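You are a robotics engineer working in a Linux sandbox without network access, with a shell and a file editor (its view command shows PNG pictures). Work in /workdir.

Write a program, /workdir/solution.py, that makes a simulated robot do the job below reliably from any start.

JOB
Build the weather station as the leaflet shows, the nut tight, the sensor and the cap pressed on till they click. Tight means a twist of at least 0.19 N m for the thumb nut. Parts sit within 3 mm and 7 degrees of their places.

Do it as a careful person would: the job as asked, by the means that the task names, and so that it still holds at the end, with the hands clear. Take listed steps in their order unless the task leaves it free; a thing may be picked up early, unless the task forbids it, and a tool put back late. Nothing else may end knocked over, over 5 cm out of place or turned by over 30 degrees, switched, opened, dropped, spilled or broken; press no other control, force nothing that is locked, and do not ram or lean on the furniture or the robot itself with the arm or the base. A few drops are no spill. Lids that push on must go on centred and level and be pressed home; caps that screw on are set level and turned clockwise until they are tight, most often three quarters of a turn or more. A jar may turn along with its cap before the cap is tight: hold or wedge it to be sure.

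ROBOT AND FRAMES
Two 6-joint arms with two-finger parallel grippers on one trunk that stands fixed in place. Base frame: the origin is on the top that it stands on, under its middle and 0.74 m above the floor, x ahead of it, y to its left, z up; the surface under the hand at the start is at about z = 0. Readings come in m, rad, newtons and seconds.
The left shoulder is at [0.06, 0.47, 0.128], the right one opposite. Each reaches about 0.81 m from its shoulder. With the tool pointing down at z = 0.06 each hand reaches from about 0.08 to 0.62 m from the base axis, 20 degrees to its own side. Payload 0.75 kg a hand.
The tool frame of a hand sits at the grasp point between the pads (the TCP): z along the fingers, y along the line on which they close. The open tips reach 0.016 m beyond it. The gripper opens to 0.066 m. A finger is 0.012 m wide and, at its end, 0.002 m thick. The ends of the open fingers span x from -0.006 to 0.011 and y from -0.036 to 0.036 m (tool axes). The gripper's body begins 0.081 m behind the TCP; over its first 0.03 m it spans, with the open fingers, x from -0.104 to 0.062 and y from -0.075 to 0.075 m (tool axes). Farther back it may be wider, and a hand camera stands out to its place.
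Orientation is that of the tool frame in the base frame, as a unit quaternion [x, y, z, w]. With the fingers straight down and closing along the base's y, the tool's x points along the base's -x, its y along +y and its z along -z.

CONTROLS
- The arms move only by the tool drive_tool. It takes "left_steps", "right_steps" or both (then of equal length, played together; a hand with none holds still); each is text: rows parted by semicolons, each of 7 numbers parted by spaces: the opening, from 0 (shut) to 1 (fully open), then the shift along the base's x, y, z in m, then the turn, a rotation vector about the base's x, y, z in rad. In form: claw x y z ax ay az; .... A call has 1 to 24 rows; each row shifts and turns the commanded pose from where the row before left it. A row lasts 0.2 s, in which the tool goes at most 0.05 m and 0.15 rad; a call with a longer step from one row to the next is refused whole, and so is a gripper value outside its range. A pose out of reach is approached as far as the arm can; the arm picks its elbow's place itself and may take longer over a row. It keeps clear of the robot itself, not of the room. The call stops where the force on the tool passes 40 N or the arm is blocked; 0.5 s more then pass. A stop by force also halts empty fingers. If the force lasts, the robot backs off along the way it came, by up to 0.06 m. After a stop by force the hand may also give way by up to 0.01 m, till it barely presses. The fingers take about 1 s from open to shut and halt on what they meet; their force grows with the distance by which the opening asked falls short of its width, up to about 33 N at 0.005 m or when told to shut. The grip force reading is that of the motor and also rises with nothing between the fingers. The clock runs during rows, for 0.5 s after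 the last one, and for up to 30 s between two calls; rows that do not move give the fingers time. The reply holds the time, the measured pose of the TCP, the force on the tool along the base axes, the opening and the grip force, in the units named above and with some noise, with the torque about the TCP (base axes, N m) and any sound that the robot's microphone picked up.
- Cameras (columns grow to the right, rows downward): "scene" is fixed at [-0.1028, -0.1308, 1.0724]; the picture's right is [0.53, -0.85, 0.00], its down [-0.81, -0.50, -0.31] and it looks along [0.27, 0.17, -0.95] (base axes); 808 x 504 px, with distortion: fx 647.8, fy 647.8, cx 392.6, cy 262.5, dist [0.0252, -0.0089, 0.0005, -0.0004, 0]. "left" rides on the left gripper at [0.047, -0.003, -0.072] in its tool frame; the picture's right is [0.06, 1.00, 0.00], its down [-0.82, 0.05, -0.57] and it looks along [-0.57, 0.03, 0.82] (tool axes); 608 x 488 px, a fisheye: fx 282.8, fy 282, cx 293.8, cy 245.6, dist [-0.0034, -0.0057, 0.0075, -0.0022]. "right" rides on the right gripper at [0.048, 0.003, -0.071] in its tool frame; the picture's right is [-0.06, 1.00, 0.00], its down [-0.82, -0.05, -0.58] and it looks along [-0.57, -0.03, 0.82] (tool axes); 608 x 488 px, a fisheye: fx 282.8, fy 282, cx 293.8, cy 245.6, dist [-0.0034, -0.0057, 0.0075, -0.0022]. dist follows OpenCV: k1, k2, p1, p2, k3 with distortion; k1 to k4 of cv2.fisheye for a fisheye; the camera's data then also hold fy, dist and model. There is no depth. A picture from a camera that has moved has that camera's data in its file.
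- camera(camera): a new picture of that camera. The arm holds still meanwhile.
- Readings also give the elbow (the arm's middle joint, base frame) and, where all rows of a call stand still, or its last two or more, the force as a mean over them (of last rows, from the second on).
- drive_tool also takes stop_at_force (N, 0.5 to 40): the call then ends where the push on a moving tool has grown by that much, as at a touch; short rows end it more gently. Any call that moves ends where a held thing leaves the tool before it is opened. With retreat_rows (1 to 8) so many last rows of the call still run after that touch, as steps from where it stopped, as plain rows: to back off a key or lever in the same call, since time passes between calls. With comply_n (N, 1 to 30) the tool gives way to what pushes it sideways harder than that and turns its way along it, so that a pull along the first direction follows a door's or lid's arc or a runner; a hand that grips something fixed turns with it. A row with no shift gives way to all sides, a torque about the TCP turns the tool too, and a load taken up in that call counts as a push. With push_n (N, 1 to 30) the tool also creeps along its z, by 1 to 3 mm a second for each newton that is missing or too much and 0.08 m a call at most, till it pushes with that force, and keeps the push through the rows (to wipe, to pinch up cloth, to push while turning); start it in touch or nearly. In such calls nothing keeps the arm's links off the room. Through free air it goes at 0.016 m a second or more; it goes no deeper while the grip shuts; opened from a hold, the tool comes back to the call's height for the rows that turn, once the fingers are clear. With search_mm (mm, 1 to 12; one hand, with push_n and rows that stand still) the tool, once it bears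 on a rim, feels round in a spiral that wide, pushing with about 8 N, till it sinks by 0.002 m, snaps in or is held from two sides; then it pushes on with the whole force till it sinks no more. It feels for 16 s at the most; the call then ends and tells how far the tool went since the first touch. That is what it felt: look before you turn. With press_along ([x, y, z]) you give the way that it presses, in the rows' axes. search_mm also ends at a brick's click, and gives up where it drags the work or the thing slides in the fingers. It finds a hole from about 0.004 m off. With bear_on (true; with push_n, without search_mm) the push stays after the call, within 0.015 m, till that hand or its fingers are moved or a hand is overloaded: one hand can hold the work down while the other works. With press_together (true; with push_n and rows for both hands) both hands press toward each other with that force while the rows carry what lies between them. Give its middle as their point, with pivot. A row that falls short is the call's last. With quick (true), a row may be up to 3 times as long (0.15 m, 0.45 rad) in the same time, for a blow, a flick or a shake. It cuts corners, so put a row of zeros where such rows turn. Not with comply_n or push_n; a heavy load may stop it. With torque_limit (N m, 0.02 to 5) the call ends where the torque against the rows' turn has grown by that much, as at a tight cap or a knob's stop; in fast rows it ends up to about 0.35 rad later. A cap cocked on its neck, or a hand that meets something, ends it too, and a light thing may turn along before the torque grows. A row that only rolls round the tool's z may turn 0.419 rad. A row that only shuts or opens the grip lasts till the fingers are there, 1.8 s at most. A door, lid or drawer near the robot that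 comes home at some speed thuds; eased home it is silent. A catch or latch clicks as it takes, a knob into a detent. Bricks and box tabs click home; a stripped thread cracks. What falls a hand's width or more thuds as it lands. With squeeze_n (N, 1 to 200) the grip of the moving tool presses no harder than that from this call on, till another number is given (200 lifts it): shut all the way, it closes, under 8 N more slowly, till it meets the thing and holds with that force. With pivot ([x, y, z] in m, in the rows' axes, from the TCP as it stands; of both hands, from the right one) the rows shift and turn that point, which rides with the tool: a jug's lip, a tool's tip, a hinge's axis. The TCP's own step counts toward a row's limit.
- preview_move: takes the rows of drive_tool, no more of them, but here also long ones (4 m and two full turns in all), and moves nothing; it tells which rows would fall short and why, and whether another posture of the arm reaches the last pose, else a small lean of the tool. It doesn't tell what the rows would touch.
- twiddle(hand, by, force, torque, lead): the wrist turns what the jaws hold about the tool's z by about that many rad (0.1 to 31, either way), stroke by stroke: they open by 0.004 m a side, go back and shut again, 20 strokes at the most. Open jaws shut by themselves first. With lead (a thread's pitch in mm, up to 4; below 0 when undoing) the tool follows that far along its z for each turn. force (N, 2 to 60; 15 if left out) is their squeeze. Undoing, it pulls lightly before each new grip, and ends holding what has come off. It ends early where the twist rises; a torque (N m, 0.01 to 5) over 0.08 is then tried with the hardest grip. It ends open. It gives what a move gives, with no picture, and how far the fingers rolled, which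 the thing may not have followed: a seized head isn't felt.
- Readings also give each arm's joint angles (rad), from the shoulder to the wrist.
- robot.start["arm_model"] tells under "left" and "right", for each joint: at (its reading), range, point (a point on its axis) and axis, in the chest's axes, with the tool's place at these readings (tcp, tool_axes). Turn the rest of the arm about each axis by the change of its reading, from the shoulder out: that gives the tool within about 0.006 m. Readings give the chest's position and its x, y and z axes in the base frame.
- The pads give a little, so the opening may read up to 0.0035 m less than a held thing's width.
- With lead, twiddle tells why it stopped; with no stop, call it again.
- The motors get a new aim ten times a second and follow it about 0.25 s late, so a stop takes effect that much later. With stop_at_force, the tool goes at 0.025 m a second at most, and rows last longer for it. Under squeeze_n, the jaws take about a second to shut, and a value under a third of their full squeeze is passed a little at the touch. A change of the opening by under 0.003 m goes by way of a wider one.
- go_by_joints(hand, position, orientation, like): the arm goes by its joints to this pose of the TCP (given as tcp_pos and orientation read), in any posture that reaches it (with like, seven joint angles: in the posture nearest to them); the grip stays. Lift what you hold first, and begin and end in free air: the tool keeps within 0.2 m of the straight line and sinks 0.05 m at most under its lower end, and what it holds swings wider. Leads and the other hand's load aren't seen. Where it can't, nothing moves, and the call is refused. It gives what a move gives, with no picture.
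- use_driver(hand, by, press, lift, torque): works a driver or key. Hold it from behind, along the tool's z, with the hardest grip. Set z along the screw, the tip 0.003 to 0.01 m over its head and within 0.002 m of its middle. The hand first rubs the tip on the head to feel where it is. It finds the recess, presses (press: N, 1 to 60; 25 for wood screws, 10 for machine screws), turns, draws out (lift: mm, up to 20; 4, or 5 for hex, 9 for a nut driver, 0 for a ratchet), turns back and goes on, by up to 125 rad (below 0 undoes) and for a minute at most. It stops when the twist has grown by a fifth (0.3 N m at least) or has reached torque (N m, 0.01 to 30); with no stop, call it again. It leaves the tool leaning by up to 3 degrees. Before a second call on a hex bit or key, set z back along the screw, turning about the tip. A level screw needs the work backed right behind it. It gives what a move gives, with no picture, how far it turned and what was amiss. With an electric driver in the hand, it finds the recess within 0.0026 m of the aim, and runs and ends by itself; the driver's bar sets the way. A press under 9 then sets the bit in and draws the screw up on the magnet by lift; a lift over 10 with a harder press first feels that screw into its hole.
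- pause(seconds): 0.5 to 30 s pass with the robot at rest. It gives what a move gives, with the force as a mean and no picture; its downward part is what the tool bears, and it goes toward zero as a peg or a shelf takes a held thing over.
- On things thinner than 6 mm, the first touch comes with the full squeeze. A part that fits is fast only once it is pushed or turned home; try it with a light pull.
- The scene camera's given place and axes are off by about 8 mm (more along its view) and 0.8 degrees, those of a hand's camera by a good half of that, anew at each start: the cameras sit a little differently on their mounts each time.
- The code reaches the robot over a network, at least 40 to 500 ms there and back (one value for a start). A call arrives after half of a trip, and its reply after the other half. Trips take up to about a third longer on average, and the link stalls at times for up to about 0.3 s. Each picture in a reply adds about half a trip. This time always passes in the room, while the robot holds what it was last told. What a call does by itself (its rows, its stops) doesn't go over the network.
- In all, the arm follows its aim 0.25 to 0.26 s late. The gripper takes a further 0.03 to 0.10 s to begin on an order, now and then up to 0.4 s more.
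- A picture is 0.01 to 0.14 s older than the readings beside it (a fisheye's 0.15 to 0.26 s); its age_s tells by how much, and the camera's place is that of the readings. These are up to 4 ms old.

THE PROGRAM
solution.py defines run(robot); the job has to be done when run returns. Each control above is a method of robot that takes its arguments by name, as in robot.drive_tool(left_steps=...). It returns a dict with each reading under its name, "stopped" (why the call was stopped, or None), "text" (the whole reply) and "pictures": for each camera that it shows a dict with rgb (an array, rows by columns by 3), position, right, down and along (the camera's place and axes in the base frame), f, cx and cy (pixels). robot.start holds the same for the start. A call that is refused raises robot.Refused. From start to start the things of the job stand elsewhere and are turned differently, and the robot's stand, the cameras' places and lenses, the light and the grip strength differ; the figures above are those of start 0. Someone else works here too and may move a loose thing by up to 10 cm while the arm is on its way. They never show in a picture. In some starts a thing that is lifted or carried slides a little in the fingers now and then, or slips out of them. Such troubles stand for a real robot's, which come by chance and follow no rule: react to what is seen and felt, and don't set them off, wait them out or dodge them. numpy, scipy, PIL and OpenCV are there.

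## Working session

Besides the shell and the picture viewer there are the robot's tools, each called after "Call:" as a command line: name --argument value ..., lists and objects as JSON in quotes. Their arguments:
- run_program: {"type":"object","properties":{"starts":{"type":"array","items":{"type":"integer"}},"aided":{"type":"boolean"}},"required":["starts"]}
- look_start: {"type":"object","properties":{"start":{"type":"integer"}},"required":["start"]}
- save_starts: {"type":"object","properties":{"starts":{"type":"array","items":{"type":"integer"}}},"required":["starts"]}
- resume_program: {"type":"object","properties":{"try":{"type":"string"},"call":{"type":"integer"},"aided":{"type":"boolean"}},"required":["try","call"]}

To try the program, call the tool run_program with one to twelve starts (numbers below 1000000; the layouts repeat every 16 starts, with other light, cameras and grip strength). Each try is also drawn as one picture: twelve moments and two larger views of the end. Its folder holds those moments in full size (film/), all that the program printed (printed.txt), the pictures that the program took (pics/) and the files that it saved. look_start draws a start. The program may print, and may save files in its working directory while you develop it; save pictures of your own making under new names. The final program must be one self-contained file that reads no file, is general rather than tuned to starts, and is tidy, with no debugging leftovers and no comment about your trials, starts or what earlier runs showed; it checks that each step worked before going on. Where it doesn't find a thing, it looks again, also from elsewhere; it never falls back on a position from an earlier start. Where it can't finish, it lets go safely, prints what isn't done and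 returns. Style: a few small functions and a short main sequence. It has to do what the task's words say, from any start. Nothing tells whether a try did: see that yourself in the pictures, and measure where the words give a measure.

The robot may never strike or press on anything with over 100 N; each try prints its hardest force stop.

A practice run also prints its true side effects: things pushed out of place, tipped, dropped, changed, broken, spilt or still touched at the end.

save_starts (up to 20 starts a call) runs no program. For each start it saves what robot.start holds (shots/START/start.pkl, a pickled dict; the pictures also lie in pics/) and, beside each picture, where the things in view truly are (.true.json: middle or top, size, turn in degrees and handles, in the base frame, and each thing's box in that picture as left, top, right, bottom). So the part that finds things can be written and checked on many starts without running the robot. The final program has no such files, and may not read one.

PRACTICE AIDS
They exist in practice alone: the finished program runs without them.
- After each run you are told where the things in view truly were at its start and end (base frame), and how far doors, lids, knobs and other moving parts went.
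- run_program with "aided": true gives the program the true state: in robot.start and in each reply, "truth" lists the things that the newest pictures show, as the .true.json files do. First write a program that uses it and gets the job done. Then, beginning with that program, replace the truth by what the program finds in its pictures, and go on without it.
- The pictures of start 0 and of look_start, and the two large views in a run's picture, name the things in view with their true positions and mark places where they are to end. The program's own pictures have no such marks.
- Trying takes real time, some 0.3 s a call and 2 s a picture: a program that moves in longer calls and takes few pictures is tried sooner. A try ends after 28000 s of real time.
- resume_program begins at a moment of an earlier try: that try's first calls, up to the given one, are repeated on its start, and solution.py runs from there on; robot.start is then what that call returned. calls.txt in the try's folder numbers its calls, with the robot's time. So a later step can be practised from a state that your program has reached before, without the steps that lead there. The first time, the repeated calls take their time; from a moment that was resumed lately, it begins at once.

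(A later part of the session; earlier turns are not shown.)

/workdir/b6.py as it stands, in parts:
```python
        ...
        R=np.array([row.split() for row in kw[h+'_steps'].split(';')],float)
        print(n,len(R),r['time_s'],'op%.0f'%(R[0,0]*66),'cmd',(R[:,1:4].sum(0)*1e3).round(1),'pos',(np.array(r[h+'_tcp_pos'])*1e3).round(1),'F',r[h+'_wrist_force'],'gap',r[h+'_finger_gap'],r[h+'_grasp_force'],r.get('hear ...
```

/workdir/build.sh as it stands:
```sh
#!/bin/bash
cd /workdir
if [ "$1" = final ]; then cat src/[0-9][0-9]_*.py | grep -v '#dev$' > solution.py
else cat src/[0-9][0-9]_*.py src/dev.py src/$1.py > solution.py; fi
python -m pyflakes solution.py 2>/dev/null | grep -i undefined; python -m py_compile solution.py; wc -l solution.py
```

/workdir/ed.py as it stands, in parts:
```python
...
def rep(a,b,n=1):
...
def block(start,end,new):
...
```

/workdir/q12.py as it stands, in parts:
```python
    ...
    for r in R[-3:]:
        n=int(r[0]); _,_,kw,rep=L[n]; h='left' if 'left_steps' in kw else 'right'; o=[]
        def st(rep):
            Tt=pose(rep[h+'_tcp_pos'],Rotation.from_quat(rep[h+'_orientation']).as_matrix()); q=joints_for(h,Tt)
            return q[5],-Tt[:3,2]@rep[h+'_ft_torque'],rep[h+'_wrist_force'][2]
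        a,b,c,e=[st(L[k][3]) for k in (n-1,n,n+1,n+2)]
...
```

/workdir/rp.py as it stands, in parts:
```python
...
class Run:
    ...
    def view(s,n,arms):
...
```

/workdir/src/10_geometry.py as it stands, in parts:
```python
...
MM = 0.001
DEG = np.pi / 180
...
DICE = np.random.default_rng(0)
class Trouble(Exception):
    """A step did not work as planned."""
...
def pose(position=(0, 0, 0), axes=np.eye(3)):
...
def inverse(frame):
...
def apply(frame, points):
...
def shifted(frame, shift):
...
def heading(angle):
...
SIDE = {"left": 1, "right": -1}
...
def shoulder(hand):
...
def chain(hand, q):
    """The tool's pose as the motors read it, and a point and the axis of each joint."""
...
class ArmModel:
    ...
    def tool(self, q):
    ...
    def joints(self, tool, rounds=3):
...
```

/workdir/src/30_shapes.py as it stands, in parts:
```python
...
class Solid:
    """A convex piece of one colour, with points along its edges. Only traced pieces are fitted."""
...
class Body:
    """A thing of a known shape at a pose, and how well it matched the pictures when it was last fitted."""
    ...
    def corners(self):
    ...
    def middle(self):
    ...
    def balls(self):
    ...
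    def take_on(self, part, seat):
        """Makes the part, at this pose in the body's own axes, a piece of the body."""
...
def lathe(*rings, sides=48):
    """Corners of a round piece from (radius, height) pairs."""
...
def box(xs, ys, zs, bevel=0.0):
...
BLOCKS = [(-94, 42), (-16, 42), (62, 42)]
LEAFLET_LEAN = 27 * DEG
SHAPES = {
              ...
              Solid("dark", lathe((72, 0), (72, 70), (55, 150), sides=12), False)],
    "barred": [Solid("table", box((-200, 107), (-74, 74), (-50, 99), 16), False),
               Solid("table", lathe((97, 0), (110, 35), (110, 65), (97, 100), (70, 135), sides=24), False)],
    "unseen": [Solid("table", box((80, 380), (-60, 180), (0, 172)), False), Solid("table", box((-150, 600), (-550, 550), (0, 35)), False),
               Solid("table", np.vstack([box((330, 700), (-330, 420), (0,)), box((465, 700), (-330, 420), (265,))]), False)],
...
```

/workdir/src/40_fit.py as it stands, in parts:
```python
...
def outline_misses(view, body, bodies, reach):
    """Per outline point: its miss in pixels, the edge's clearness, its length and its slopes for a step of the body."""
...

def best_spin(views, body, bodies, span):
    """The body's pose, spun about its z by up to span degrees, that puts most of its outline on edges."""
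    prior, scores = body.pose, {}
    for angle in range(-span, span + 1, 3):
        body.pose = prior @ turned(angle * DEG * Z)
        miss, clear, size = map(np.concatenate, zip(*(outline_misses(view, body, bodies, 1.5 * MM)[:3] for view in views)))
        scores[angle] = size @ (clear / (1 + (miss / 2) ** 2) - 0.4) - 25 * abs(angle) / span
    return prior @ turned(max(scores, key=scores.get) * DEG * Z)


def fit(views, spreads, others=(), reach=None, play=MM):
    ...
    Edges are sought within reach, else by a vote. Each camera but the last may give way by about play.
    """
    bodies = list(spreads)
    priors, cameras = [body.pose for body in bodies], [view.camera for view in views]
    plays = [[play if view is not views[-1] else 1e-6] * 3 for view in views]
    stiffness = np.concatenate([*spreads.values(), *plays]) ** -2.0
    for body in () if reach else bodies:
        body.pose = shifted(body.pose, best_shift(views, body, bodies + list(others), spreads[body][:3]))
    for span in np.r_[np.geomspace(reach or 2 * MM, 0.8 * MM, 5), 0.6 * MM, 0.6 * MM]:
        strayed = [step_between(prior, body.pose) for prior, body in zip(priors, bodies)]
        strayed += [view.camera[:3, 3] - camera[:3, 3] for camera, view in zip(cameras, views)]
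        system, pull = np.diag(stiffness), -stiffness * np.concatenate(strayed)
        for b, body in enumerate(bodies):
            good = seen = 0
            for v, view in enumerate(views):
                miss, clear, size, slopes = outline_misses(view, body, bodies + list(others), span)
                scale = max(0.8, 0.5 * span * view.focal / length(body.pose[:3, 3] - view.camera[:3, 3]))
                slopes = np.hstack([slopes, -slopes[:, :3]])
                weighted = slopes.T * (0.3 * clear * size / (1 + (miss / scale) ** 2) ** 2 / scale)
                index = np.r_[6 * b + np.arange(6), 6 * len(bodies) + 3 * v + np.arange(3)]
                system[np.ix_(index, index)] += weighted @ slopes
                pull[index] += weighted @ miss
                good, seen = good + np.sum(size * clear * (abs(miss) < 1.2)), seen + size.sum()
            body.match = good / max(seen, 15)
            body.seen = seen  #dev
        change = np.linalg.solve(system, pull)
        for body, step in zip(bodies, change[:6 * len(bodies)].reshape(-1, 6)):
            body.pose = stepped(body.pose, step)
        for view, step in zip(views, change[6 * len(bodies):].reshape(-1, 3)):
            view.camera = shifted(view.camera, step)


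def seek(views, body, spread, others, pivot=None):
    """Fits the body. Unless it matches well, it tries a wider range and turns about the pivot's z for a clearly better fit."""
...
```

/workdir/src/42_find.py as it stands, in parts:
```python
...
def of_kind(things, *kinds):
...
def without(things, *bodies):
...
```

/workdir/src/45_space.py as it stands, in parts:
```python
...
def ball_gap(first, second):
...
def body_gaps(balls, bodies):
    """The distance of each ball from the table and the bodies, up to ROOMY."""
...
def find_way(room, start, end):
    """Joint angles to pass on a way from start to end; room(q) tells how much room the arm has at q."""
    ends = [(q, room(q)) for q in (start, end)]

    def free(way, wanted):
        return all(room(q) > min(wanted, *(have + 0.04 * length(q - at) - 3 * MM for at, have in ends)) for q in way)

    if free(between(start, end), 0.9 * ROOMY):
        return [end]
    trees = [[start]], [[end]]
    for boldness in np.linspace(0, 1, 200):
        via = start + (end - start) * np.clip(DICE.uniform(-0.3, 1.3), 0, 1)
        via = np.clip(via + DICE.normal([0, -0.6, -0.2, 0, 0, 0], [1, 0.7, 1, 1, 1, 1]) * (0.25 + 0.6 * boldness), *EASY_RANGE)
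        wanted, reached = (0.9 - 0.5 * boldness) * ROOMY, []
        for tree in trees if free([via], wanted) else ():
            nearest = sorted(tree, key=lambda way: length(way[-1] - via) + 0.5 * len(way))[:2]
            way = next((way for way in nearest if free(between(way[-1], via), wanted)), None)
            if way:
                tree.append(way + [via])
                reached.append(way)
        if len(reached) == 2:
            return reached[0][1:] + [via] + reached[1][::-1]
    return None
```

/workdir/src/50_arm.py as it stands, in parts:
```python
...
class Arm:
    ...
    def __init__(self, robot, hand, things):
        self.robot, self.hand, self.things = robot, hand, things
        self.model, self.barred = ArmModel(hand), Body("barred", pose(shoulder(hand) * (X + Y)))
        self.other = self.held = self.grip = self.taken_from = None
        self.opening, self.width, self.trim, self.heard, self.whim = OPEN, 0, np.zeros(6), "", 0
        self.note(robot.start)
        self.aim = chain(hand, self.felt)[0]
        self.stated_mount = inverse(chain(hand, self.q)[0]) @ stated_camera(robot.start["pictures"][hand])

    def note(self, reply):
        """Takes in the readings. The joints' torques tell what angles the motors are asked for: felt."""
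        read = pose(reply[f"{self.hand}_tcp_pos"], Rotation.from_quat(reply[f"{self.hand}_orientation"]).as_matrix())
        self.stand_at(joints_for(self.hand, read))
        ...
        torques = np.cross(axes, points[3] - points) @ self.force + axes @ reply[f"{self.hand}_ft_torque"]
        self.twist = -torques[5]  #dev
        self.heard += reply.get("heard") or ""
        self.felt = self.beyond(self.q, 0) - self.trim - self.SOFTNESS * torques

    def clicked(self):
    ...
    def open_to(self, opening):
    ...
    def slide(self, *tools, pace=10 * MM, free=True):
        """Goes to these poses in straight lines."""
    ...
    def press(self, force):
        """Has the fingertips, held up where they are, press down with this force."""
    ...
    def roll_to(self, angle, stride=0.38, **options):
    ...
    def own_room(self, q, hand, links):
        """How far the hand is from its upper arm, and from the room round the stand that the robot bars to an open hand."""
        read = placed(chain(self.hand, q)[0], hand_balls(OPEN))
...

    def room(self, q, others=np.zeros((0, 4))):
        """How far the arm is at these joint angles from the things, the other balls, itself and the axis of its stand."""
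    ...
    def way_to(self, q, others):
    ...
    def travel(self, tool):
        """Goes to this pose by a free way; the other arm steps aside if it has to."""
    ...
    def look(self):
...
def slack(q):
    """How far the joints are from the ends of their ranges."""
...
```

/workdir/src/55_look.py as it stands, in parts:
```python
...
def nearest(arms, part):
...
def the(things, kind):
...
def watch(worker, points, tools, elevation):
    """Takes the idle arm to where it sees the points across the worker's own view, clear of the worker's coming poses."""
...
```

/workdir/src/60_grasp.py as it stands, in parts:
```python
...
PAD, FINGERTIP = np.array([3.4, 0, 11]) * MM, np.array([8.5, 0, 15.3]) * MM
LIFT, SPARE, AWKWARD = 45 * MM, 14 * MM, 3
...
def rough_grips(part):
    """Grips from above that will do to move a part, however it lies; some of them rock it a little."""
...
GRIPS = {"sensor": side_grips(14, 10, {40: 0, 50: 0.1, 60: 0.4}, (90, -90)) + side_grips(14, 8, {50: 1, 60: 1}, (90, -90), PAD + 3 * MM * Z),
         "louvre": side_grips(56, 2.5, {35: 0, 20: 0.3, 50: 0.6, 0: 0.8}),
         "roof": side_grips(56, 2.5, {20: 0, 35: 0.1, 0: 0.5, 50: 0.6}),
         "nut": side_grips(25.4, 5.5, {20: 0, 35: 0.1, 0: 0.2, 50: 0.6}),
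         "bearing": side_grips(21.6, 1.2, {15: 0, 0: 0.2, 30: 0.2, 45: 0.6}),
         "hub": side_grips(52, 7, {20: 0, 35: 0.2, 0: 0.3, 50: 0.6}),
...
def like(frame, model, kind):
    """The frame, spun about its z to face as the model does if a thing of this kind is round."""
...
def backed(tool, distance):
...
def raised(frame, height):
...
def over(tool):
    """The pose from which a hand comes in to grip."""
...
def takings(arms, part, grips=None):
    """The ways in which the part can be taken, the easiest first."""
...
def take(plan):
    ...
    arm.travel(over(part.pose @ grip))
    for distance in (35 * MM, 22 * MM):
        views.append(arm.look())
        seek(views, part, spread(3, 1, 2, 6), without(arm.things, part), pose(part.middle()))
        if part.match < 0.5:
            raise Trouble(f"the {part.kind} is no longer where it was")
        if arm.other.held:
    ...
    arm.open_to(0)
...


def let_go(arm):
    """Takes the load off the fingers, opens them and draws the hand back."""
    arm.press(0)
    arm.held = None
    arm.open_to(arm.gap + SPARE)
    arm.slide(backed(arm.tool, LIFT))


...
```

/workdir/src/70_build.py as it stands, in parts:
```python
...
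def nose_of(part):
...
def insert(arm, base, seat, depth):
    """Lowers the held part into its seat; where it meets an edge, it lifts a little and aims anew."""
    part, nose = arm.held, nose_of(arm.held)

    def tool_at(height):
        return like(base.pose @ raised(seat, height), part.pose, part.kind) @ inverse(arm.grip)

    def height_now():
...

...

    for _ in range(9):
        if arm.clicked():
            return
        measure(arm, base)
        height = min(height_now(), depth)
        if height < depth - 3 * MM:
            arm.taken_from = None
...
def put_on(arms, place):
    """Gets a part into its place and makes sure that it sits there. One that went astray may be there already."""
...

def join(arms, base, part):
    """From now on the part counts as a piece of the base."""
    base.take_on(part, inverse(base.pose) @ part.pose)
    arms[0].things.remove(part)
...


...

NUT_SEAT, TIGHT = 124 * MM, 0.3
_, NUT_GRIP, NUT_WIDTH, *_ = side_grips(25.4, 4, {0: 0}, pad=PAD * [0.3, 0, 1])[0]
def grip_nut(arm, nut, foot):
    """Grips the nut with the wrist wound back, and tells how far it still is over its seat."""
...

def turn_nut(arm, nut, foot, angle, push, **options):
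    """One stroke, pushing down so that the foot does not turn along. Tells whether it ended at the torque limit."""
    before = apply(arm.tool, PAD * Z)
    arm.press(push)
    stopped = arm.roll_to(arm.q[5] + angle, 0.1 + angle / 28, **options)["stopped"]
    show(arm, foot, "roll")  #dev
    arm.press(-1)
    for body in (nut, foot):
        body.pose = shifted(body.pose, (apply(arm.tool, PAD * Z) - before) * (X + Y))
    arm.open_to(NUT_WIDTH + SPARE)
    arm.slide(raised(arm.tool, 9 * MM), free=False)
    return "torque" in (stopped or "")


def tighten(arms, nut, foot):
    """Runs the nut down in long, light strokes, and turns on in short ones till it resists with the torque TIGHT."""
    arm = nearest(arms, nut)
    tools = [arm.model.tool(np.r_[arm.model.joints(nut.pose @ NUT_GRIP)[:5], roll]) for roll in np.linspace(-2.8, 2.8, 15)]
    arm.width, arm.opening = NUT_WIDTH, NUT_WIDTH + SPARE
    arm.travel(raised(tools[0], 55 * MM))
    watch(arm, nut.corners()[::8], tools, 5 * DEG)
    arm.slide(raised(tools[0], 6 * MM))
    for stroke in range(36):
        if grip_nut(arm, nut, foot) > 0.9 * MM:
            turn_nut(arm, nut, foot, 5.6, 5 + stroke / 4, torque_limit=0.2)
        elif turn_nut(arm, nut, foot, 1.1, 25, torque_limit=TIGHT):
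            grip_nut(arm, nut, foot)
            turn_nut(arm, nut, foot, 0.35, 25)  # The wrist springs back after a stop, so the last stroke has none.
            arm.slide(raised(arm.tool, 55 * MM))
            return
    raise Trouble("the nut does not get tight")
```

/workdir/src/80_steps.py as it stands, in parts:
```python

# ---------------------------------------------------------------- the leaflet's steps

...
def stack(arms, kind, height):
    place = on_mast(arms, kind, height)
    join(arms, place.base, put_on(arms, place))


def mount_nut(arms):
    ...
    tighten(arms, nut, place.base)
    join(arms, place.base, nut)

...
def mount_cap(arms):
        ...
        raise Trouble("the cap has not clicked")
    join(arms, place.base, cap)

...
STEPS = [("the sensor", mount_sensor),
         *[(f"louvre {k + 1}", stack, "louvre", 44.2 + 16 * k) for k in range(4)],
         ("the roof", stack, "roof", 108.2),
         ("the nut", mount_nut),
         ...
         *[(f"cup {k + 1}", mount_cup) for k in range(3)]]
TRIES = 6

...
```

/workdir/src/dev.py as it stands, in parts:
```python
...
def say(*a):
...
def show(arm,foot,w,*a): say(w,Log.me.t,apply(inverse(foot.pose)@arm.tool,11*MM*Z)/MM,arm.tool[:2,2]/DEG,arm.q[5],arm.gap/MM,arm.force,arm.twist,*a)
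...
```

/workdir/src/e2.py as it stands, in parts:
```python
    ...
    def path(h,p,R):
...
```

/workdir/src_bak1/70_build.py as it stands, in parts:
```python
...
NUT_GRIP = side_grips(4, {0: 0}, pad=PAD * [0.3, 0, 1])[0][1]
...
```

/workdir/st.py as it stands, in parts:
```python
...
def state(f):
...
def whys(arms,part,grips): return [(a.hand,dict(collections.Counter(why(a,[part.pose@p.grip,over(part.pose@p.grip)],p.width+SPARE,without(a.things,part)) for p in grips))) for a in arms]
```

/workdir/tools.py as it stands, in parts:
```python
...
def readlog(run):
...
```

```bash
cd /workdir && export OMP_NUM_THREADS=1 && cat > q13.py <<'EOF'
import glob,re,sys,numpy as np
Zs=[];Ts=[]
for d in sorted(sum([glob.glob(f'runs/{r}*') for r in sys.argv[1:]],[])):
    z=None;S=[];row=''
    for l in open(d+'/dev.txt'):
        if 'fit observe nut' in l: z=float(re.findall(r'-?\d+\.\d*',l.split('rel')[1])[2])
        if 'torque grew' in l: row+=re.findall(r'row (\d+)',l)[0]+' '
        if ' roll ' in l: w=l.replace('[',' ').replace(']',' ').split(); S.append((z,float(w[-1]),float(w[8])))
    if not S: continue
    S=[s for s in S if s[2]<0]
    print(d[5:8],d[-2:],'row',row,' '.join('%.2f'%s[1] for s in S).rjust(72))
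    Zs.append([np.nan]*(16-len(S))+[s[0]-S[-1][0] for s in S]); Ts.append([np.nan]*(16-len(S))+[s[1] for s in S])
print(np.nanmean(Zs,0)[4:].round(2)); print(np.nanmean(Ts,0)[4:].round(2))
EOF
python q13.py 031 033 037 2>/dev/null
```

```text
031 34 row 7                             0.13 0.11 0.09 0.10 0.17 0.15 0.28 -0.11 0.46
031 36 row 7                                  0.08 0.06 0.08 0.13 0.11 0.15 -0.10 0.51
031 38 row 8                             0.10 0.12 0.07 0.12 0.07 0.12 0.13 -0.11 0.35
031 39 row 3                             0.14 0.12 0.13 0.10 0.08 0.11 0.39 -0.04 0.39
031 40 row 6                                                      0.14 0.19 -0.08 0.36
031 42 row 19 8                                                      0.22 0.23 -0.06 0.70
031 43 row 7                                                       0.13 0.19 0.02 0.16
031 44 row 3                        0.11 0.15 0.10 0.06 0.13 0.13 0.12 0.26 -0.16 0.43
031 45 row 7                                                      0.18 0.22 -0.09 0.37
031 46 row 6                                  0.11 0.10 0.13 0.12 0.08 0.18 -0.06 0.39
031 47 row 3                             0.06 0.06 0.05 0.02 0.08 0.15 0.31 -0.10 0.46
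033 48 row 8                             0.10 0.09 0.07 0.14 0.12 0.16 0.10 -0.02 0.20
033 50 row 8                                  0.11 0.04 0.09 0.11 0.11 0.13 -0.10 0.30
033 51 row 8                             0.12 0.08 0.07 0.10 0.08 0.11 0.18 -0.11 0.46
033 53 row 6    0.02 0.06 0.06 0.06 0.05 0.07 0.05 0.07 0.10 0.06 0.06 0.16 -0.03 0.44
033 54 row 3    0.13 0.10 0.14 0.13 0.09 0.07 0.11 0.10 0.11 0.08 0.11 0.21 -0.12 0.35
033 57 row 7                                  0.08 0.04 0.09 0.10 0.11 0.17 -0.10 0.33
033 58 row 3  0.16 0.11 0.13 0.15 0.12 0.11 0.08 0.12 0.14 0.17 0.19 0.19 0.39 -0.15 0.42
033 60 row 3                             0.08 0.08 0.08 0.14 0.12 0.11 0.35 -0.12 0.46
037 64 row 8                             0.14 0.09 0.08 0.16 0.06 0.14 0.15 -0.02 0.12
037 65 row 8                                  0.06 0.11 0.09 0.12 0.08 0.17 -0.09 0.34
037 66 row 3                        0.15 0.08 0.15 0.06 0.12 0.11 0.18 0.34 -0.10 0.53
037 67 row 8    0.11 0.11 0.08 0.14 0.08 0.11 0.08 0.10 0.07 0.06 0.06 0.10 -0.14 0.48
037 68 row 6         0.08 0.08 0.08 0.04 0.14 0.06 0.09 0.11 0.07 0.12 0.11 -0.17 0.58
037 69 row 7                                  0.06 0.10 0.05 0.06 0.14 0.11 -0.10 0.25
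037 70 row 3                        0.09 0.07 0.09 0.09 0.05 0.11 0.17 0.24 -0.15 0.26
037 71 row 7                                  0.11 0.13 0.12 0.09 0.13 0.17 -0.16 0.37
037 72 row 8    0.08 0.09 0.03 0.09 0.08 0.10 0.11 0.11 0.10 0.03 0.08 0.15 -0.08 0.51
037 73 row 8         0.07 0.11 0.06 0.13 0.04 0.08 0.08 0.10 0.13 0.10 0.09 -0.12 0.51
037 74 row 7                                  0.14 0.13 0.16 0.14 0.15 0.13 -0.13 0.50
037 75 row 3  0.12 0.11 0.14 0.09 0.12 0.10 0.13 0.11 0.07 0.09 0.12 0.23 0.33 -0.11 0.41
[ 1.41  1.19  1.08  0.81  0.68  0.47  0.32  0.1   0.06  0.02 -0.    0.  ]
[ 0.09  0.1   0.09  0.1   0.09  0.09  0.11  0.1   0.13  0.2  -0.1   0.4 ]
```

```bash
cd /workdir && export OMP_NUM_THREADS=1 && cat > q14.py <<'EOF'
from rp import *
rows=[]
for d in sorted(sum([glob.glob(f'runs/{r}*') for r in sys.argv[1:]],[])):
    T=[l for l in open(d+'/dev.txt')]; R=[l.replace('[',' ').replace(']',' ').split() for l in T if ' roll ' in l]
    if not R: continue
    L={l[0]:l for l in readlog(d)}; n=int(R[-1][0]); _,_,kw,rep=L[n]; h='left' if 'left_steps' in kw else 'right'
    tw=lambda rep:-Rotation.from_quat(rep[h+'_orientation']).as_matrix()[:,2]@rep[h+'_ft_torque']
    back=[tw(l[3]) for k,l in L.items() if int(R[0][0])<k<n and h+'_steps' in l[2] and np.array([r.split() for r in l[2][h+'_steps'].split(';')],float)[:,6].sum()>.5]
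    free=[float(r[-1]) for r in R[:-4]]
    rows.append((rep[h+'_grasp_force'],f"{d[5:8]} {d[-2:]} {h[0]} gap {rep[h+'_finger_gap']/MM:.1f} back {np.median(back):.2f}±{np.std(back):.2f} free {np.median(free):.2f} F {rep[h+'_wrist_force'][2]:3.0f} final {tw(rep):.2f} at {R[-1][3:6]}"))
for r in sorted(rows): print(*r)
EOF
python q14.py 031 033 037 | tr -d "',"; grep -n "def show" -A4 src/dev.py | cut -c1-260
```

```text
21.3 037 69 l gap 25.2 back -0.01±0.02 free 0.04 F  23 final 0.25 at [0.03 0.33 128.13]
21.4 037 66 l gap 24.8 back 0.00±0.02 free 0.07 F  23 final 0.53 at [0.43 0.96 128.]
22.6 037 74 l gap 25.1 back 0.00±0.01 free 0.04 F  22 final 0.50 at [1.68 0.27 127.32]
23.7 033 57 l gap 24.8 back -0.00±0.01 free 0.03 F  17 final 0.33 at [-3.75 2.6 127.44]
24.0 037 70 l gap 24.5 back 0.01±0.03 free 0.06 F  20 final 0.26 at [-0.27 -4.31 128.38]
24.2 037 64 r gap 24.5 back -0.01±0.02 free 0.04 F   0 final 0.12 at [-0.99 6.63 128.67]
25.2 031 43 l gap 24.6 back 0.02±0.02 free 0.03 F   2 final 0.16 at [-1.65 0.08 129.02]
25.9 031 38 l gap 24.5 back -0.01±0.02 free 0.04 F  22 final 0.35 at [-0.49 -2.22 128.37]
25.9 031 44 l gap 24.8 back 0.00±0.03 free 0.07 F  23 final 0.43 at [-0.59 0.18 128.35]
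26.2 031 45 l gap 24.7 back -0.01±0.02 free 0.02 F  26 final 0.37 at [0.6 -0.82 128.56]
27.6 031 46 l gap 24.6 back -0.01±0.02 free 0.06 F  20 final 0.39 at [-0.38 0.3 129.02]
28.3 031 47 l gap 24.8 back 0.01±0.02 free 0.02 F  23 final 0.46 at [1.7 1.05 127.29]
29.1 033 51 r gap 24.5 back -0.00±0.02 free 0.06 F  22 final 0.46 at [0.82 0.77 128.53]
31.0 031 42 l gap 24.3 back 0.02±0.02 free 0.02 F  26 final 0.70 at [-0.6 0.76 128.94]
31.1 031 36 l gap 24.6 back 0.01±0.03 free 0.05 F  24 final 0.51 at [-2.71 0.53 128.77]
31.6 037 68 l gap 24.6 back 0.01±0.02 free 0.07 F  22 final 0.58 at [-1.58 1.04 126.83]
31.9 037 75 l gap 24.4 back 0.00±0.02 free 0.10 F  24 final 0.41 at [-1.58 1.8 127.95]
32.7 031 34 l gap 25.0 back 0.02±0.03 free 0.06 F  22 final 0.46 at [2.54 2.84 128.25]
32.7 033 48 r gap 25.0 back 0.00±0.02 free 0.07 F  22 final 0.20 at [-0.51 -0.79 128.23]
32.7 033 50 l gap 24.6 back 0.01±0.02 free 0.04 F   4 final 0.30 at [3.03 0.71 128.78]
32.7 037 65 l gap 24.7 back -0.00±0.03 free 0.04 F  22 final 0.34 at [-2.02 -0.17 127.58]
32.7 037 67 r gap 24.5 back 0.01±0.02 free 0.08 F  24 final 0.48 at [1.79 2.21 127.38]
32.7 037 72 r gap 24.4 back 0.00±0.02 free 0.08 F  23 final 0.51 at [-0.38 -0.33 127.61]
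32.9 037 73 l gap 24.6 back -0.00±0.03 free 0.07 F  24 final 0.51 at [-0.34 -0.81 127.53]
33.0 033 53 l gap 24.7 back 0.01±0.03 free 0.06 F  24 final 0.44 at [-2.23 3.05 127.93]
33.0 037 71 l gap 24.8 back -0.00±0.02 free 0.07 F  22 final 0.37 at [2.33 0.39 127.79]
33.1 031 39 l gap 24.6 back -0.02±0.02 free 0.05 F  27 final 0.39 at [-0.1 0.12 127.89]
33.1 031 40 l gap 24.9 back -0.01±0.02 free 0.03 F  25 final 0.36 at [3.1 1.43 129.09]
33.1 033 54 l gap 24.9 back 0.01±0.02 free 0.09 F  26 final 0.35 at [0.81 0.58 128.75]
33.3 033 60 l gap 24.6 back 0.02±0.02 free 0.06 F  24 final 0.46 at [-0.28 0.92 127.76]
33.4 033 58 l gap 24.7 back -0.01±0.02 free 0.11 F  25 final 0.42 at [3.15 -1.88 127.14]
55:def show(arm,foot,w,*a): say(w,Log.me.t,apply(inverse(foot.pose)@arm.tool,11*MM*Z)/MM,arm.tool[:2,2]/DEG,arm.q[5],arm.gap/MM,arm.force,arm.twist,*a)
56-_seek=seek
57-def seek(views,body,spread,others,pivot=None):
58-    p=body.pose; _seek(views,body,spread,others,pivot); who=sys._getframe(1).f_code.co_name
59-    if Log.me and views:
```

```bash
cd /workdir && export OMP_NUM_THREADS=1 && cat > q15.py <<'EOF'
from rp import *
import time
def parts(a,q,others):
    hand,links=a.balls(q); whole=np.vstack([hand,links[3:]]); wrist=chain(a.hand,q)[1][3]-shoulder(a.hand)
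    d={b.kind:body_gaps(whole,[b]).min() for b in without(a.things,a.held)}; d.update(other=ball_gap(whole,others),own=a.own_room(q,hand,links),axis=wrist@heading(q[0])-.04)
    return {k:round(v/MM,1) for k,v in d.items() if v<.0249}
for f,q in (('t781',[-1.5,0.72,1.32,0.46,1.57,0.25]),('t871',[-1.01,0.06,2.48,-1.15,0.72,-1.1])):
    arms=state(f'runs/037_start65/state_{f}.pkl'); a=arms[0]; T=a.model.tool(np.array(q)); T=over(T) if f=='t781' else raised(T,LIFT); q=a.model.joints(T); o=np.vstack(arms[1].balls())
    print(a.q.round(2),q.round(2),(a.tool[:3,3]/MM).round(),(T[:3,3]/MM).round(),parts(a,a.q,o),parts(a,q,o),slack(q))
    for k in range(5):
        t=time.time(); w=a.way_to(q,o); print(None if w is None else len(w),round(time.time()-t,1),end='; ')
    print()
EOF
python q15.py | sed 's/np.float64//g'
```

```text
[-1.37 -0.27  1.98  0.65  0.75 -1.01] [-1.52  0.66  1.17  0.46  1.76  0.32] [222.  93. 265.] [167.  36.  95.] {} {'post': (13.2), 'foot': (20.4)} 0.36153300276467104
3 0.3; 3 0.1; 3 0.1; 3 0.2; 4 0.7; 
[-1.51  0.63  1.32  0.48  1.63  0.25] [-1.01 -0.09  2.43 -0.99  0.82 -1.33] [177.  48.  72.] [103. 163.  69.] {'post': (18.6), 'foot': (14.6), 'rotor': (17.6)} {} 0.5652248675510867
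3 0.8; None 1.5; 3 0.3; 4 1.2; 4 1.0; 
```

```bash
cd /workdir && cat ed.py && cp -r src src_bak5
grep -n "def shoulder" -A3 src/10_geometry.py; grep -n "SIDE =" src/*.py; cat mock.py | head -50; cat mall.sh
```

```text
import glob
def rep(a,b,n=1):
    hit=[f for f in sorted(glob.glob('/workdir/src/[0-9][0-9]_*.py'))+['/workdir/src/dev.py'] if a in open(f).read()]
    assert len(hit)==1,(hit,a[:70]); s=open(hit[0]).read(); assert n==0 or s.count(a)==n,(s.count(a),a[:70]); open(hit[0],'w').write(s.replace(a,b))
def block(start,end,new):
    hit=[f for f in sorted(glob.glob('/workdir/src/[0-9][0-9]_*.py')) if start in open(f).read()]
    assert len(hit)==1,(hit,start); s=open(hit[0]).read(); a=s.index(start); b=s.index(end,a+1) if end else len(s); open(hit[0],'w').write(s[:a]+new+s[b:])
100:def shoulder(hand):
101-    return np.array([0.06, 0.47 * SIDE[hand], 0.128])
102-
103-
src/10_geometry.py:91:SIDE = {"left": 1, "right": -1}
"""kinematic mock: perfect vision; runs the planner logic on the surveyed layouts"""
import sys,os,pickle,time,numpy as np,traceback
from scipy.spatial.transform import Rotation as Rot
G={}; exec(compile(open('/workdir/solution.py').read(),'solution.py','exec'),G)
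class Fake:
    class Refused(Exception): pass
    def __init__(s):
        s.start=pickle.load(open('/workdir/shots/0/start.pkl','rb')); s.rows=0; s.cmd={}; s.mount={}; s.T={}
        for h in ('left','right'): s.start[h+'_wrist_force']=s.start[h+'_ft_torque']=np.zeros(3)
        s.r=dict(s.start,stopped=None,text='')
        for h in ('left','right'):
            s.T[h]=T=G['pose'](s.r[h+'_tcp_pos'],Rot.from_quat(s.r[h+'_orientation']).as_matrix()); q=G['joints_for'](h,T)
            s.cmd[h]=G['chain'](h,q-s.sag(h,q))[0]; s.mount[h]=G['inverse'](T)@G['stated_camera'](s.start['pictures'][h])
    def sag(s,h,q): return G['Arm'].SAG*G['weight_torques'](*G['chain'](h,q))
    def drive_tool(s,**kw):
        for h in ('left','right'):
            rows=kw[h+'_steps'].split(';') if h+'_steps' in kw else []; assert len(rows)<=24; s.rows+=len(rows)
            for row in rows:
                v=np.array(row.split(),float); assert 0<=v[0]<=1 and np.linalg.norm(v[1:4])<=.05 and np.linalg.norm(v[4:])<=(.15 if v[1:4].any() else .419),row
                qa=G['joints_for'](h,s.cmd[h]); s.cmd[h]=G['stepped'](s.cmd[h],v[1:]); qb=G['joints_for'](h,s.cmd[h])
                if abs(qa-qb).max()>.7 or G['slack'](qb)<-.1: print('!!',h,qa.round(2),qb.round(2),end=' ')
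                s.r[h+'_finger_gap']=max(v[0]*.066,s.width)
            q0=q=G['joints_for'](h,s.cmd[h])
            for _ in range(3): q=q0+s.sag(h,q)
            s.T[h]=T=G['chain'](h,q)[0]; s.r[h+'_tcp_pos']=T[:3,3]; s.r[h+'_orientation']=Rot.from_matrix(T[:3,:3]).as_quat()
        F=[f.name for f in traceback.extract_stack()]; return dict(s.r,heard='snap' if 'press' in F and ('press_till_click' in F or 'mount_cap' in F) else None,stopped='torque' if kw.get('torque_limit',0)>.25 else None)
    def camera(s,camera):
        C=s.T[camera]@s.mount[camera]; return {'pictures':{camera:dict(s.start['pictures'][camera],position=C[:3,3],right=C[:3,0],down=C[:3,1],along=C[:3,2])}}
    def __getattr__(s,n): return lambda **kw: dict(s.r)
def fit(views,spreads,*a,**k):
    for b in spreads: b.match=1; b.seen=300
take=G['take']
def take2(plan): R.width=plan.width-.001; print(plan.part.kind[:3],plan.arm.hand[0],'%.1f'%plan.cost,end=', '); return take(plan)
gn=G['grip_nut']
def grip_nut(arm,nut,foot): gn(arm,nut,foot); nut.pose=foot.pose@G['pose']([0,0,.124]); return 0
def survey(arms):
    if not G['of_kind'](arms[0].things,'unseen'): return G['look_all_round'](arms,.025)
    run=f'/workdir/runs/00{7 if S<24 else 8}_start{S}/'; E=pickle.load(open(run+'lev.pkl','rb'))
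    for a in arms: a.model.errors=E[a.hand]; a.note(R.r)
    arms[0].things[:]=arms[0].things[1:4]+[G['Body'](k,p) for k,p in pickle.load(open(run+'things.pkl','rb'))]
    for a in arms[::-1]: a.withdraw()
G.update(grip_nut=grip_nut,best_spin=lambda v,b,*a:b.pose,fit=fit,survey=survey,take=take2)
for S in map(int,sys.argv[1:]):
    os.makedirs(f'/tmp/sm/{S}',exist_ok=True); os.chdir(f'/tmp/sm/{S}'); R=Fake(); R.width=0; t=time.time(); print('--',S,end=' ')
    G['run'](R); print('calls',G['Log'].me.n,'rows',R.rows,'cpu %.0f'%(time.time()-t))
#!/bin/bash
export OMP_NUM_THREADS=1; cd /workdir; (python mock.py 16 17 18 19 20 21 22 23 > /tmp/m1.txt 2>&1 & python mock.py 24 25 26 27 28 29 30 31 > /tmp/m2.txt 2>&1; wait); cat /tmp/m1.txt /tmp/m2.txt | grep -v ^calls | uniq | sed 's/ t=0//' | cut -c1-300
```

```bash
cd /workdir && cat > /tmp/e.py <<'EOF'
import sys; sys.path.insert(0,'/workdir')
from ed import *
# --- match of single views
rep('''def best_spin(views, body, bodies, span):''','''def all_misses(views, body, bodies, reach):
    return [np.concatenate(column) for column in zip(*(outline_misses(view, body, bodies, reach)[:3] for view in views))]


def match_of(views, body, bodies):
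    """The share of the body's visible outline that lies on edges."""
    miss, clear, size = all_misses(views, body, bodies, 0.6 * MM)
    body.seen = size.sum()  #dev
    return size @ (clear * (abs(miss) < 1.2)) / max(size.sum(), 15)


def best_spin(views, body, bodies, span):''')
rep('''map(np.concatenate, zip(*(outline_misses(view, body, bodies, 1.5 * MM)[:3] for view in views)))''','''all_misses(views, body, bodies, 1.5 * MM)''')
rep('''0.8 * MM, 5), 0.6 * MM, 0.6 * MM]:''','''0.8 * MM, 5), 0.6 * MM]:''')
rep('''            good = seen = 0
''','')
rep('''                good, seen = good + np.sum(size * clear * (abs(miss) < 1.2)), seen + size.sum()
            body.match = good / max(seen, 15)
            body.seen = seen  #dev
''','')
rep('''            view.camera = shifted(view.camera, step)
''','''            view.camera = shifted(view.camera, step)
    for body in bodies:
        body.match = match_of(views, body, bodies + list(others))
''')
rep('''    for distance in (35 * MM, 22 * MM):
        views.append(arm.look())''','''    for distance, least in ((35 * MM, 0.42), (22 * MM, 0.25)):  # Close up, the part lies in the hand's shadow.
        views.append(arm.look())''')
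rep('''        if part.match < 0.5:
            raise Trouble(f"the {part.kind} is no longer''','''        say("newest", float(match_of(views[-1:], part, arm.things)))  #dev
        if match_of(views[-1:], part, arm.things) < least:
            raise Trouble(f"the {part.kind} is no longer''')
# --- retreat
rep('''    """Takes the load off the fingers, opens them and draws the hand back."""''','''    """Takes the load off the fingers, opens them and draws the hand back as far as there is room."""''')
rep('''    arm.open_to(arm.gap + SPARE)
    arm.slide(backed(arm.tool, LIFT))''','''    arm.open_to(arm.gap + SPARE)
    tools = [backed(arm.tool, distance) for distance in (LIFT, 37 * MM, 30 * MM)]
    arm.slide(max(tools, key=lambda tool: min(arm.room(arm.model.joints(tool)), 0)))''')
# --- barred room
block('''    "barred": [''','''    "unseen":''','''    "barred": [Solid("table", lathe((57, 0), (57, 26), sides=24), False),
               *[Solid("table", corners + shoulder(hand) * (X + Y) / MM, False) for hand in SIDE for corners in ROUND_STAND]],
''')
rep('''LEAFLET_LEAN = 27 * DEG''','''ROUND_STAND = box((-200, 107), (-74, 74), (-50, 99), 16), lathe((97, 0), (110, 35), (110, 65), (97, 100), (70, 135), sides=24)
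LEAFLET_LEAN = 27 * DEG''')
rep('''Body("barred", pose(shoulder(hand) * (X + Y)))''','''Body("barred", pose())''')
rep('''from the room round the stand that the robot bars''','''from the room round the stands that the robot bars''')
rep('''for boldness in np.linspace(0, 1, 200):''','''for boldness in np.minimum(np.arange(700) / 200, 1):''')
rep('TRIES = 6','TRIES = 8')
# --- insert
rep('''    """Lowers the held part into its seat; where it meets an edge, it lifts a little and aims anew."""
    part, nose = arm.held, nose_of(arm.held)

    def tool_at(height):
        return like(base.pose @ raised(seat, height), part.pose, part.kind) @ inverse(arm.grip)
''','''    """Lowers the held part into its seat. Where it meets an edge, it lifts a little and aims anew, at last along a spiral."""
    part, nose, phase = arm.held, nose_of(arm.held), DICE.uniform(0, 2 * np.pi)

    def tool_at(height):
        return like(base.pose @ shifted(seat, aside + height * Z), part.pose, part.kind) @ inverse(arm.grip)
''')
rep('''    for _ in range(9):
        if arm.clicked():''','''    for misses in range(10):
        if arm.clicked():''')
rep('''        height = min(height_now(), depth)
''','''        height, aside = min(height_now(), depth), 0.35 * MM * max(misses - 2, 0) * heading(phase + 2.4 * misses)
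''')
# --- nut
block('def turn_nut(','# ---------------------------------------------------------------- the leaflet','') if False else None
s=open('/workdir/src/70_build.py').read(); a=s.index('def turn_nut(')
s=s[:a]+'''def turn_nut(arm, nut, foot, angle, push, **options):
    """One stroke, pushing down so that the foot does not turn along. Tells the twist that it ends with."""
    before = apply(arm.tool, PAD * Z)
    arm.press(push)
    stopped = arm.roll_to(arm.q[5] + angle, 0.1 + angle / 28, **options)["stopped"]
    twist = options["torque_limit"] if "torque grew" in (stopped or "") else arm.twist
    show(arm, foot, "roll")  #dev
    arm.press(-1)
    for body in (nut, foot):
        body.pose = shifted(body.pose, (apply(arm.tool, PAD * Z) - before) * (X + Y))
    arm.open_to(NUT_WIDTH + SPARE)
    arm.slide(raised(arm.tool, 9 * MM), free=False)
    return twist


def run_down(arm, nut, foot):
    """Turns the nut in long, light strokes, and in short ones near its seat, till it resists."""
    for stroke in range(36):
        if grip_nut(arm, nut, foot) > max(0.9, stroke / 10) * MM:
            turn_nut(arm, nut, foot, 5.6, 5 + stroke / 4, torque_limit=0.2)
        elif turn_nut(arm, nut, foot, 1.1, NUT_PUSH, torque_limit=0.3) >= 0.3:
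            return
    raise Trouble("the nut does not run down")


def tighten(arms, nut, foot):
    """The wrist springs back after a stop by torque, so the last strokes have none, and the twist is read at their end."""
    arm = nearest(arms, nut)
    tools = [arm.model.tool(np.r_[arm.model.joints(nut.pose @ NUT_GRIP)[:5], roll]) for roll in np.linspace(-2.8, 2.8, 15)]
    arm.width, arm.opening = NUT_WIDTH, NUT_WIDTH + SPARE
    arm.travel(raised(tools[0], 55 * MM))
    watch(arm, nut.corners()[::8], tools, 5 * DEG)
    arm.slide(raised(tools[0], 6 * MM))
    run_down(arm, nut, foot)
    for margin in (0.2, 0.16, 0.12, 0.08, 0.05, 0.03, 0.02):
        grip_nut(arm, nut, foot)
        if turn_nut(arm, nut, foot, 0.35, NUT_PUSH) > TIGHT + margin:
            arm.slide(raised(arm.tool, 55 * MM))
            return
    raise Trouble("the nut does not get tight")
'''
open('/workdir/src/70_build.py','w').write(s)
rep('NUT_SEAT, TIGHT = 124 * MM, 0.3','NUT_SEAT, NUT_PUSH, TIGHT = 124 * MM, 22, 0.19')
rep('''        self.twist = -torques[5]  #dev
''','''        self.twist = -torques[5]
''')
# --- joins
rep('''def join(arms, base, part):
    """From now on the part counts as a piece of the base."""
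    base.take_on(part, inverse(base.pose) @ part.pose)''','''def join(arms, base, part, seat=None):
    """From now on the part counts as a piece of the base: in this seat, or else where it was seen."""
    base.take_on(part, inverse(base.pose) @ part.pose if seat is None else seat)''')
rep('''    join(arms, place.base, put_on(arms, place))''','''    join(arms, place.base, put_on(arms, place), *place.seats)''')
rep('''    join(arms, place.base, nut)''','''    join(arms, place.base, nut, pose(NUT_SEAT * Z))''')
rep('''    join(arms, place.base, cap)''','''    join(arms, place.base, cap, *place.seats)''')
rep('"louvre", 44.2 + 16 * k','"louvre", 44 + 16 * k'); rep('"roof", 108.2','"roof", 108')
s=open('/workdir/mock.py').read()
s=s.replace("return dict(s.r,heard=","return dict(s.r,**({h+'_ft_torque':[0,0,.45] for h in ('left','right') if h+'_steps' in kw} if 'turn_nut' in F and 'roll_to' in F else {}),heard=").replace("stopped='torque' if","stopped='torque grew' if").replace("G.update(grip_nut","G.update(match_of=lambda *a:1,grip_nut")
open('/workdir/mock.py','w').write(s)
EOF
python /tmp/e.py && ./build.sh f && python - <<'EOF'
import sys; sys.path.insert(0,'/workdir')
from tools import *
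for l in readlog('runs/037_start64'):
    if l[3].get('stopped'): print(l[0],repr(l[3]['stopped']))
EOF
time ./mall.sh
```

```text
1933 solution.py
546 'stopped in row 7 (right hand): the force on the tool passed its limit at 40 N (the readings are from after the stop); the commanded pose is now the measured one'
579 'stopped in row 8 (right hand): the torque grew by the amount asked; the commanded pose is now the measured one'
589 'stopped in row 8 (right hand): the force on the tool passed its limit at 40 N (the readings are from after the stop); the commanded pose is now the measured one'
solution.py:1384: RuntimeWarning: invalid value encountered in arccos
  say("plan", part.kind, arm.hand, float(plan.cost), float(np.arccos(-grip[2, 2]) / DEG), arm.model.joints(part.pose @ grip), arm.model.joints(plan.goal @ grip))  #dev
-- 16 foo r 2.9, sen r 0.6, lou l 0.3, lou l 0.0, lou l 0.2, lou l 1.3, roo l 0.3, nut r 0.0, bea r 0.0, hub r 0.0, cap l 0.0, cup r 2.8, cup r 3.7, rot r 3.9, cup r 3.3, left 0 cpu=47
-- 17 foo l 6.5, sen r 0.6, lou l 0.3, lou l 0.0, lou l 0.0, lou l 0.0, roo l 0.2, nut r 0.0, bea r 0.0, hub r 0.0, cap l 0.0, cup r 1.2, rot l 4.8, cup r 4.6, cup l 2.8, cup l 1.2, left 0 cpu=99
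-- 18 foo l 2.2, sen r 1.0, lou l 0.3, lou r 0.0, lou l 0.0, lou l 0.4, roo r 0.6, nut r 0.0, bea r 0.2, hub r 0.0, cap r 0.3, cup r 2.2, rot l 2.1, cup r 1.9, cup r 2.5, rot l 1.6, cup r 1.2, left 0 cpu=151
-- 19 foo r 4.7, sen l 0.2, lou l 0.3, lou l 0.0, lou l 0.2, lou l 0.6, roo l 0.0, nut r 0.0, bea r 0.0, hub r 0.0, cap r 0.0, cup r 1.3, rot r 1.8, cup r 1.5, rot r 3.5, cup r 3.0, left 0 cpu=196
-- 20 sen r 3.8, foo l 0.7, sen r 0.3, lou l 0.3, lou l 0.0, lou l 0.1, lou l 0.3, roo l 0.3, nut r 0.0, bea r 0.0, hub r 0.0, cap l 0.0, cup l 1.2, rot l 1.9, cup r 1.8, Trouble: no hand can get at the cup
Trouble: no hand can get at the cup
left 1 cpu=260
-- 21 foo l 2.1, sen l 3.8, sen l 0.1, lou l 0.3, lou l 0.1, lou l 0.4, lou r 1.0, roo l 1.0, nut l 0.0, bea l 0.0, hub r 0.1, cap r 0.3, cup r 1.4, cup l 2.5, rot l 2.7, cup r 2.4, left 0 cpu=304
-- 22 foo l 2.2, sen r 0.5, lou l 0.3, lou l 0.0, lou l 0.0, lou l 0.1, roo l 0.2, nut r 0.0, bea l 0.0, hub r 0.0, cap l 0.0, cup r 1.3, rot l 1.4, cup r 1.2, rot l 1.6, cup r 1.2, left 0 cpu=346
-- 23 foo r 2.9, sen r 1.0, lou l 0.3, lou l 0.0, lou l 0.0, lou l 0.4, roo l 0.0, nut r 0.0, bea r 0.0, hub r 0.3, cap r 0.1, cup r 1.8, cup l 2.4, rot l 3.0, cup r 2.7, left 0 cpu=386
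solution.py:1384: RuntimeWarning: invalid value encountered in arccos
  say("plan", part.kind, arm.hand, float(plan.cost), float(np.arccos(-grip[2, 2]) / DEG), arm.model.joints(part.pose @ grip), arm.model.joints(plan.goal @ grip))  #dev
-- 24 foo r 3.5, sen r 2.6, lou l 0.3, lou l 0.0, lou l 0.0, lou l 0.0, roo l 0.2, nut r 0.0, bea r 0.0, hub r 0.0, cap r 6.8, cap r 0.0, cup r 1.2, cup l 1.3, cup r 2.6, rot r 1.6, cup r 1.2, left 0 cpu=54
-- 25 sen r 6.4, foo r 3.8, sen r 1.7, lou r 0.3, lou l 0.0, lou l 0.2, lou l 3.7, lou l 0.0, roo l 0.2, nut r 0.0, bea r 0.0, hub r 0.0, cap r 0.0, cup r 2.0, cup l 2.5, cup r 4.7, left 0 cpu=109
-- 26 sen r 0.6, lou l 0.3, lou l 0.0, lou l 0.0, lou l 0.1, roo l 0.0, nut r 0.0, bea r 0.0, hub r 0.0, cap r 0.0, rot l 3.7, cup r 3.6, rot l 3.9, cup r 3.8, cup r 2.5, rot l 1.7, cup r 1.2, left 0 cpu=159
-- 27 foo l 3.9, sen l 0.5, lou l 0.3, lou l 0.0, lou l 0.0, lou l 1.1, roo l 1.2, nut r 0.0, bea r 0.0, hub r 0.0, cap r 0.0, cup r 1.2, cup l 1.2, rot l 1.6, cup r 1.2, left 0 cpu=203
-- 28 foo l 3.2, sen r 0.9, lou l 0.3, lou l 0.0, lou r 0.0, lou l 0.0, roo l 0.0, nut r 0.1, bea l 0.0, hub r 0.3, cap l 0.0, cup r 1.6, cup r 2.6, rot l 1.4, cup r 1.3, cup r 2.7, rot l 1.7, cup r 1.3, left 0 cpu=264
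-- 29 sen l 0.6, lou l 0.3, lou r 0.2, lou l 0.4, lou l 0.8, roo l 0.3, nut r 0.2, bea l 0.0, hub r 0.2, cap l 0.0, cup r 1.4, rot l 2.2, cup l 2.1, rot l 3.1, cup r 2.9, left 0 cpu=304
-- 30 foo l 4.6, sen r 0.1, lou l 0.3, lou l 0.0, lou l 0.0, lou l 0.2, roo l 0.5, nut r 0.1, bea l 0.0, hub l 0.0, cap l 0.0, rot l 1.5, cup r 1.5, cup l 4.6, rot l 3.4, cup r 3.3, left 0 cpu=345
-- 31 sen r 3.9, sen r 0.1, lou l 0.3, lou l 0.1, lou l 0.2, lou l 0.4, roo l 1.9, nut r 0.0, bea r 0.0, hub r 2.3, cap l 0.0, cup r 1.9, rot l 1.8, cup r 1.6, rot l 4.4, cup r 4.2, left 0 cpu=388
real	6m43.060s
user	12m53.552s
sys	0m1.498s
```

```bash
cd /workdir && export OMP_NUM_THREADS=1 && cat > q16.py <<'EOF'
from rp import *
for f in ('037_start68/state_t794','031_start36/state_12'):
    arms=state(f'runs/{f}.pkl'); c=of_kind(arms[0].things,'cup')[0]
    for a in arms: a.barred=Body('barred',pose())
    print((c.pose[:3,3]/MM).round(),(c.middle()/MM).round(),c.pose[:3,:3].round(2).T,(the(arms[0].things,'foot').pose[:3,3]/MM).round())
    G=list(rough_grips(c)); print(whys(arms,c,GRIPS['cup'])); print(whys(arms,c,G))
    P=takings(arms,c,G+GRIPS['cup']); print(len(P))
    for p in P[:6]:
        T=c.pose@p.grip; print(p.arm.hand,round(p.cost,1),p.width,T[:3,1].round(2),T[:3,2].round(2),(T[:3,3]/MM).round())
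EOF
python q16.py
```

```text
[ 88. -12.   8.] [ 54. -39.   7.] [[-0.77 -0.62  0.15]
 [ 0.11  0.1   0.99]
 [-0.62  0.78 -0.01]] [222.  65.   2.]
[('left', {'barred': 12, 'range': 4}), ('right', {'barred': 12, 'range': 4})]
[('left', {'jump': 4, 'barred': 354, 'slack5': 7, 'range': 90, 'slack4': 1}), ('right', {'range': 12, 'barred': 411, 'slack4': 6, 'jump': 10, 'slack3': 1, 'slack5': 16})]
0
[ 86. -12.   6.] [ 53. -41.   3.] [[-0.75 -0.65  0.1 ]
 [ 0.1   0.04  0.99]
 [-0.65  0.76  0.04]] [223.  54.  -0.]
[('left', {'barred': 12, 'range': 4}), ('right', {'barred': 12, 'range': 4})]
[('left', {'barred': 347, 'slack3': 1, 'jump': 4, 'slack5': 10, 'range': 89, 'slack4': 3}), ('right', {'range': 20, 'barred': 394, 'slack4': 5, 'jump': 17, 'slack5': 18})]
0
```

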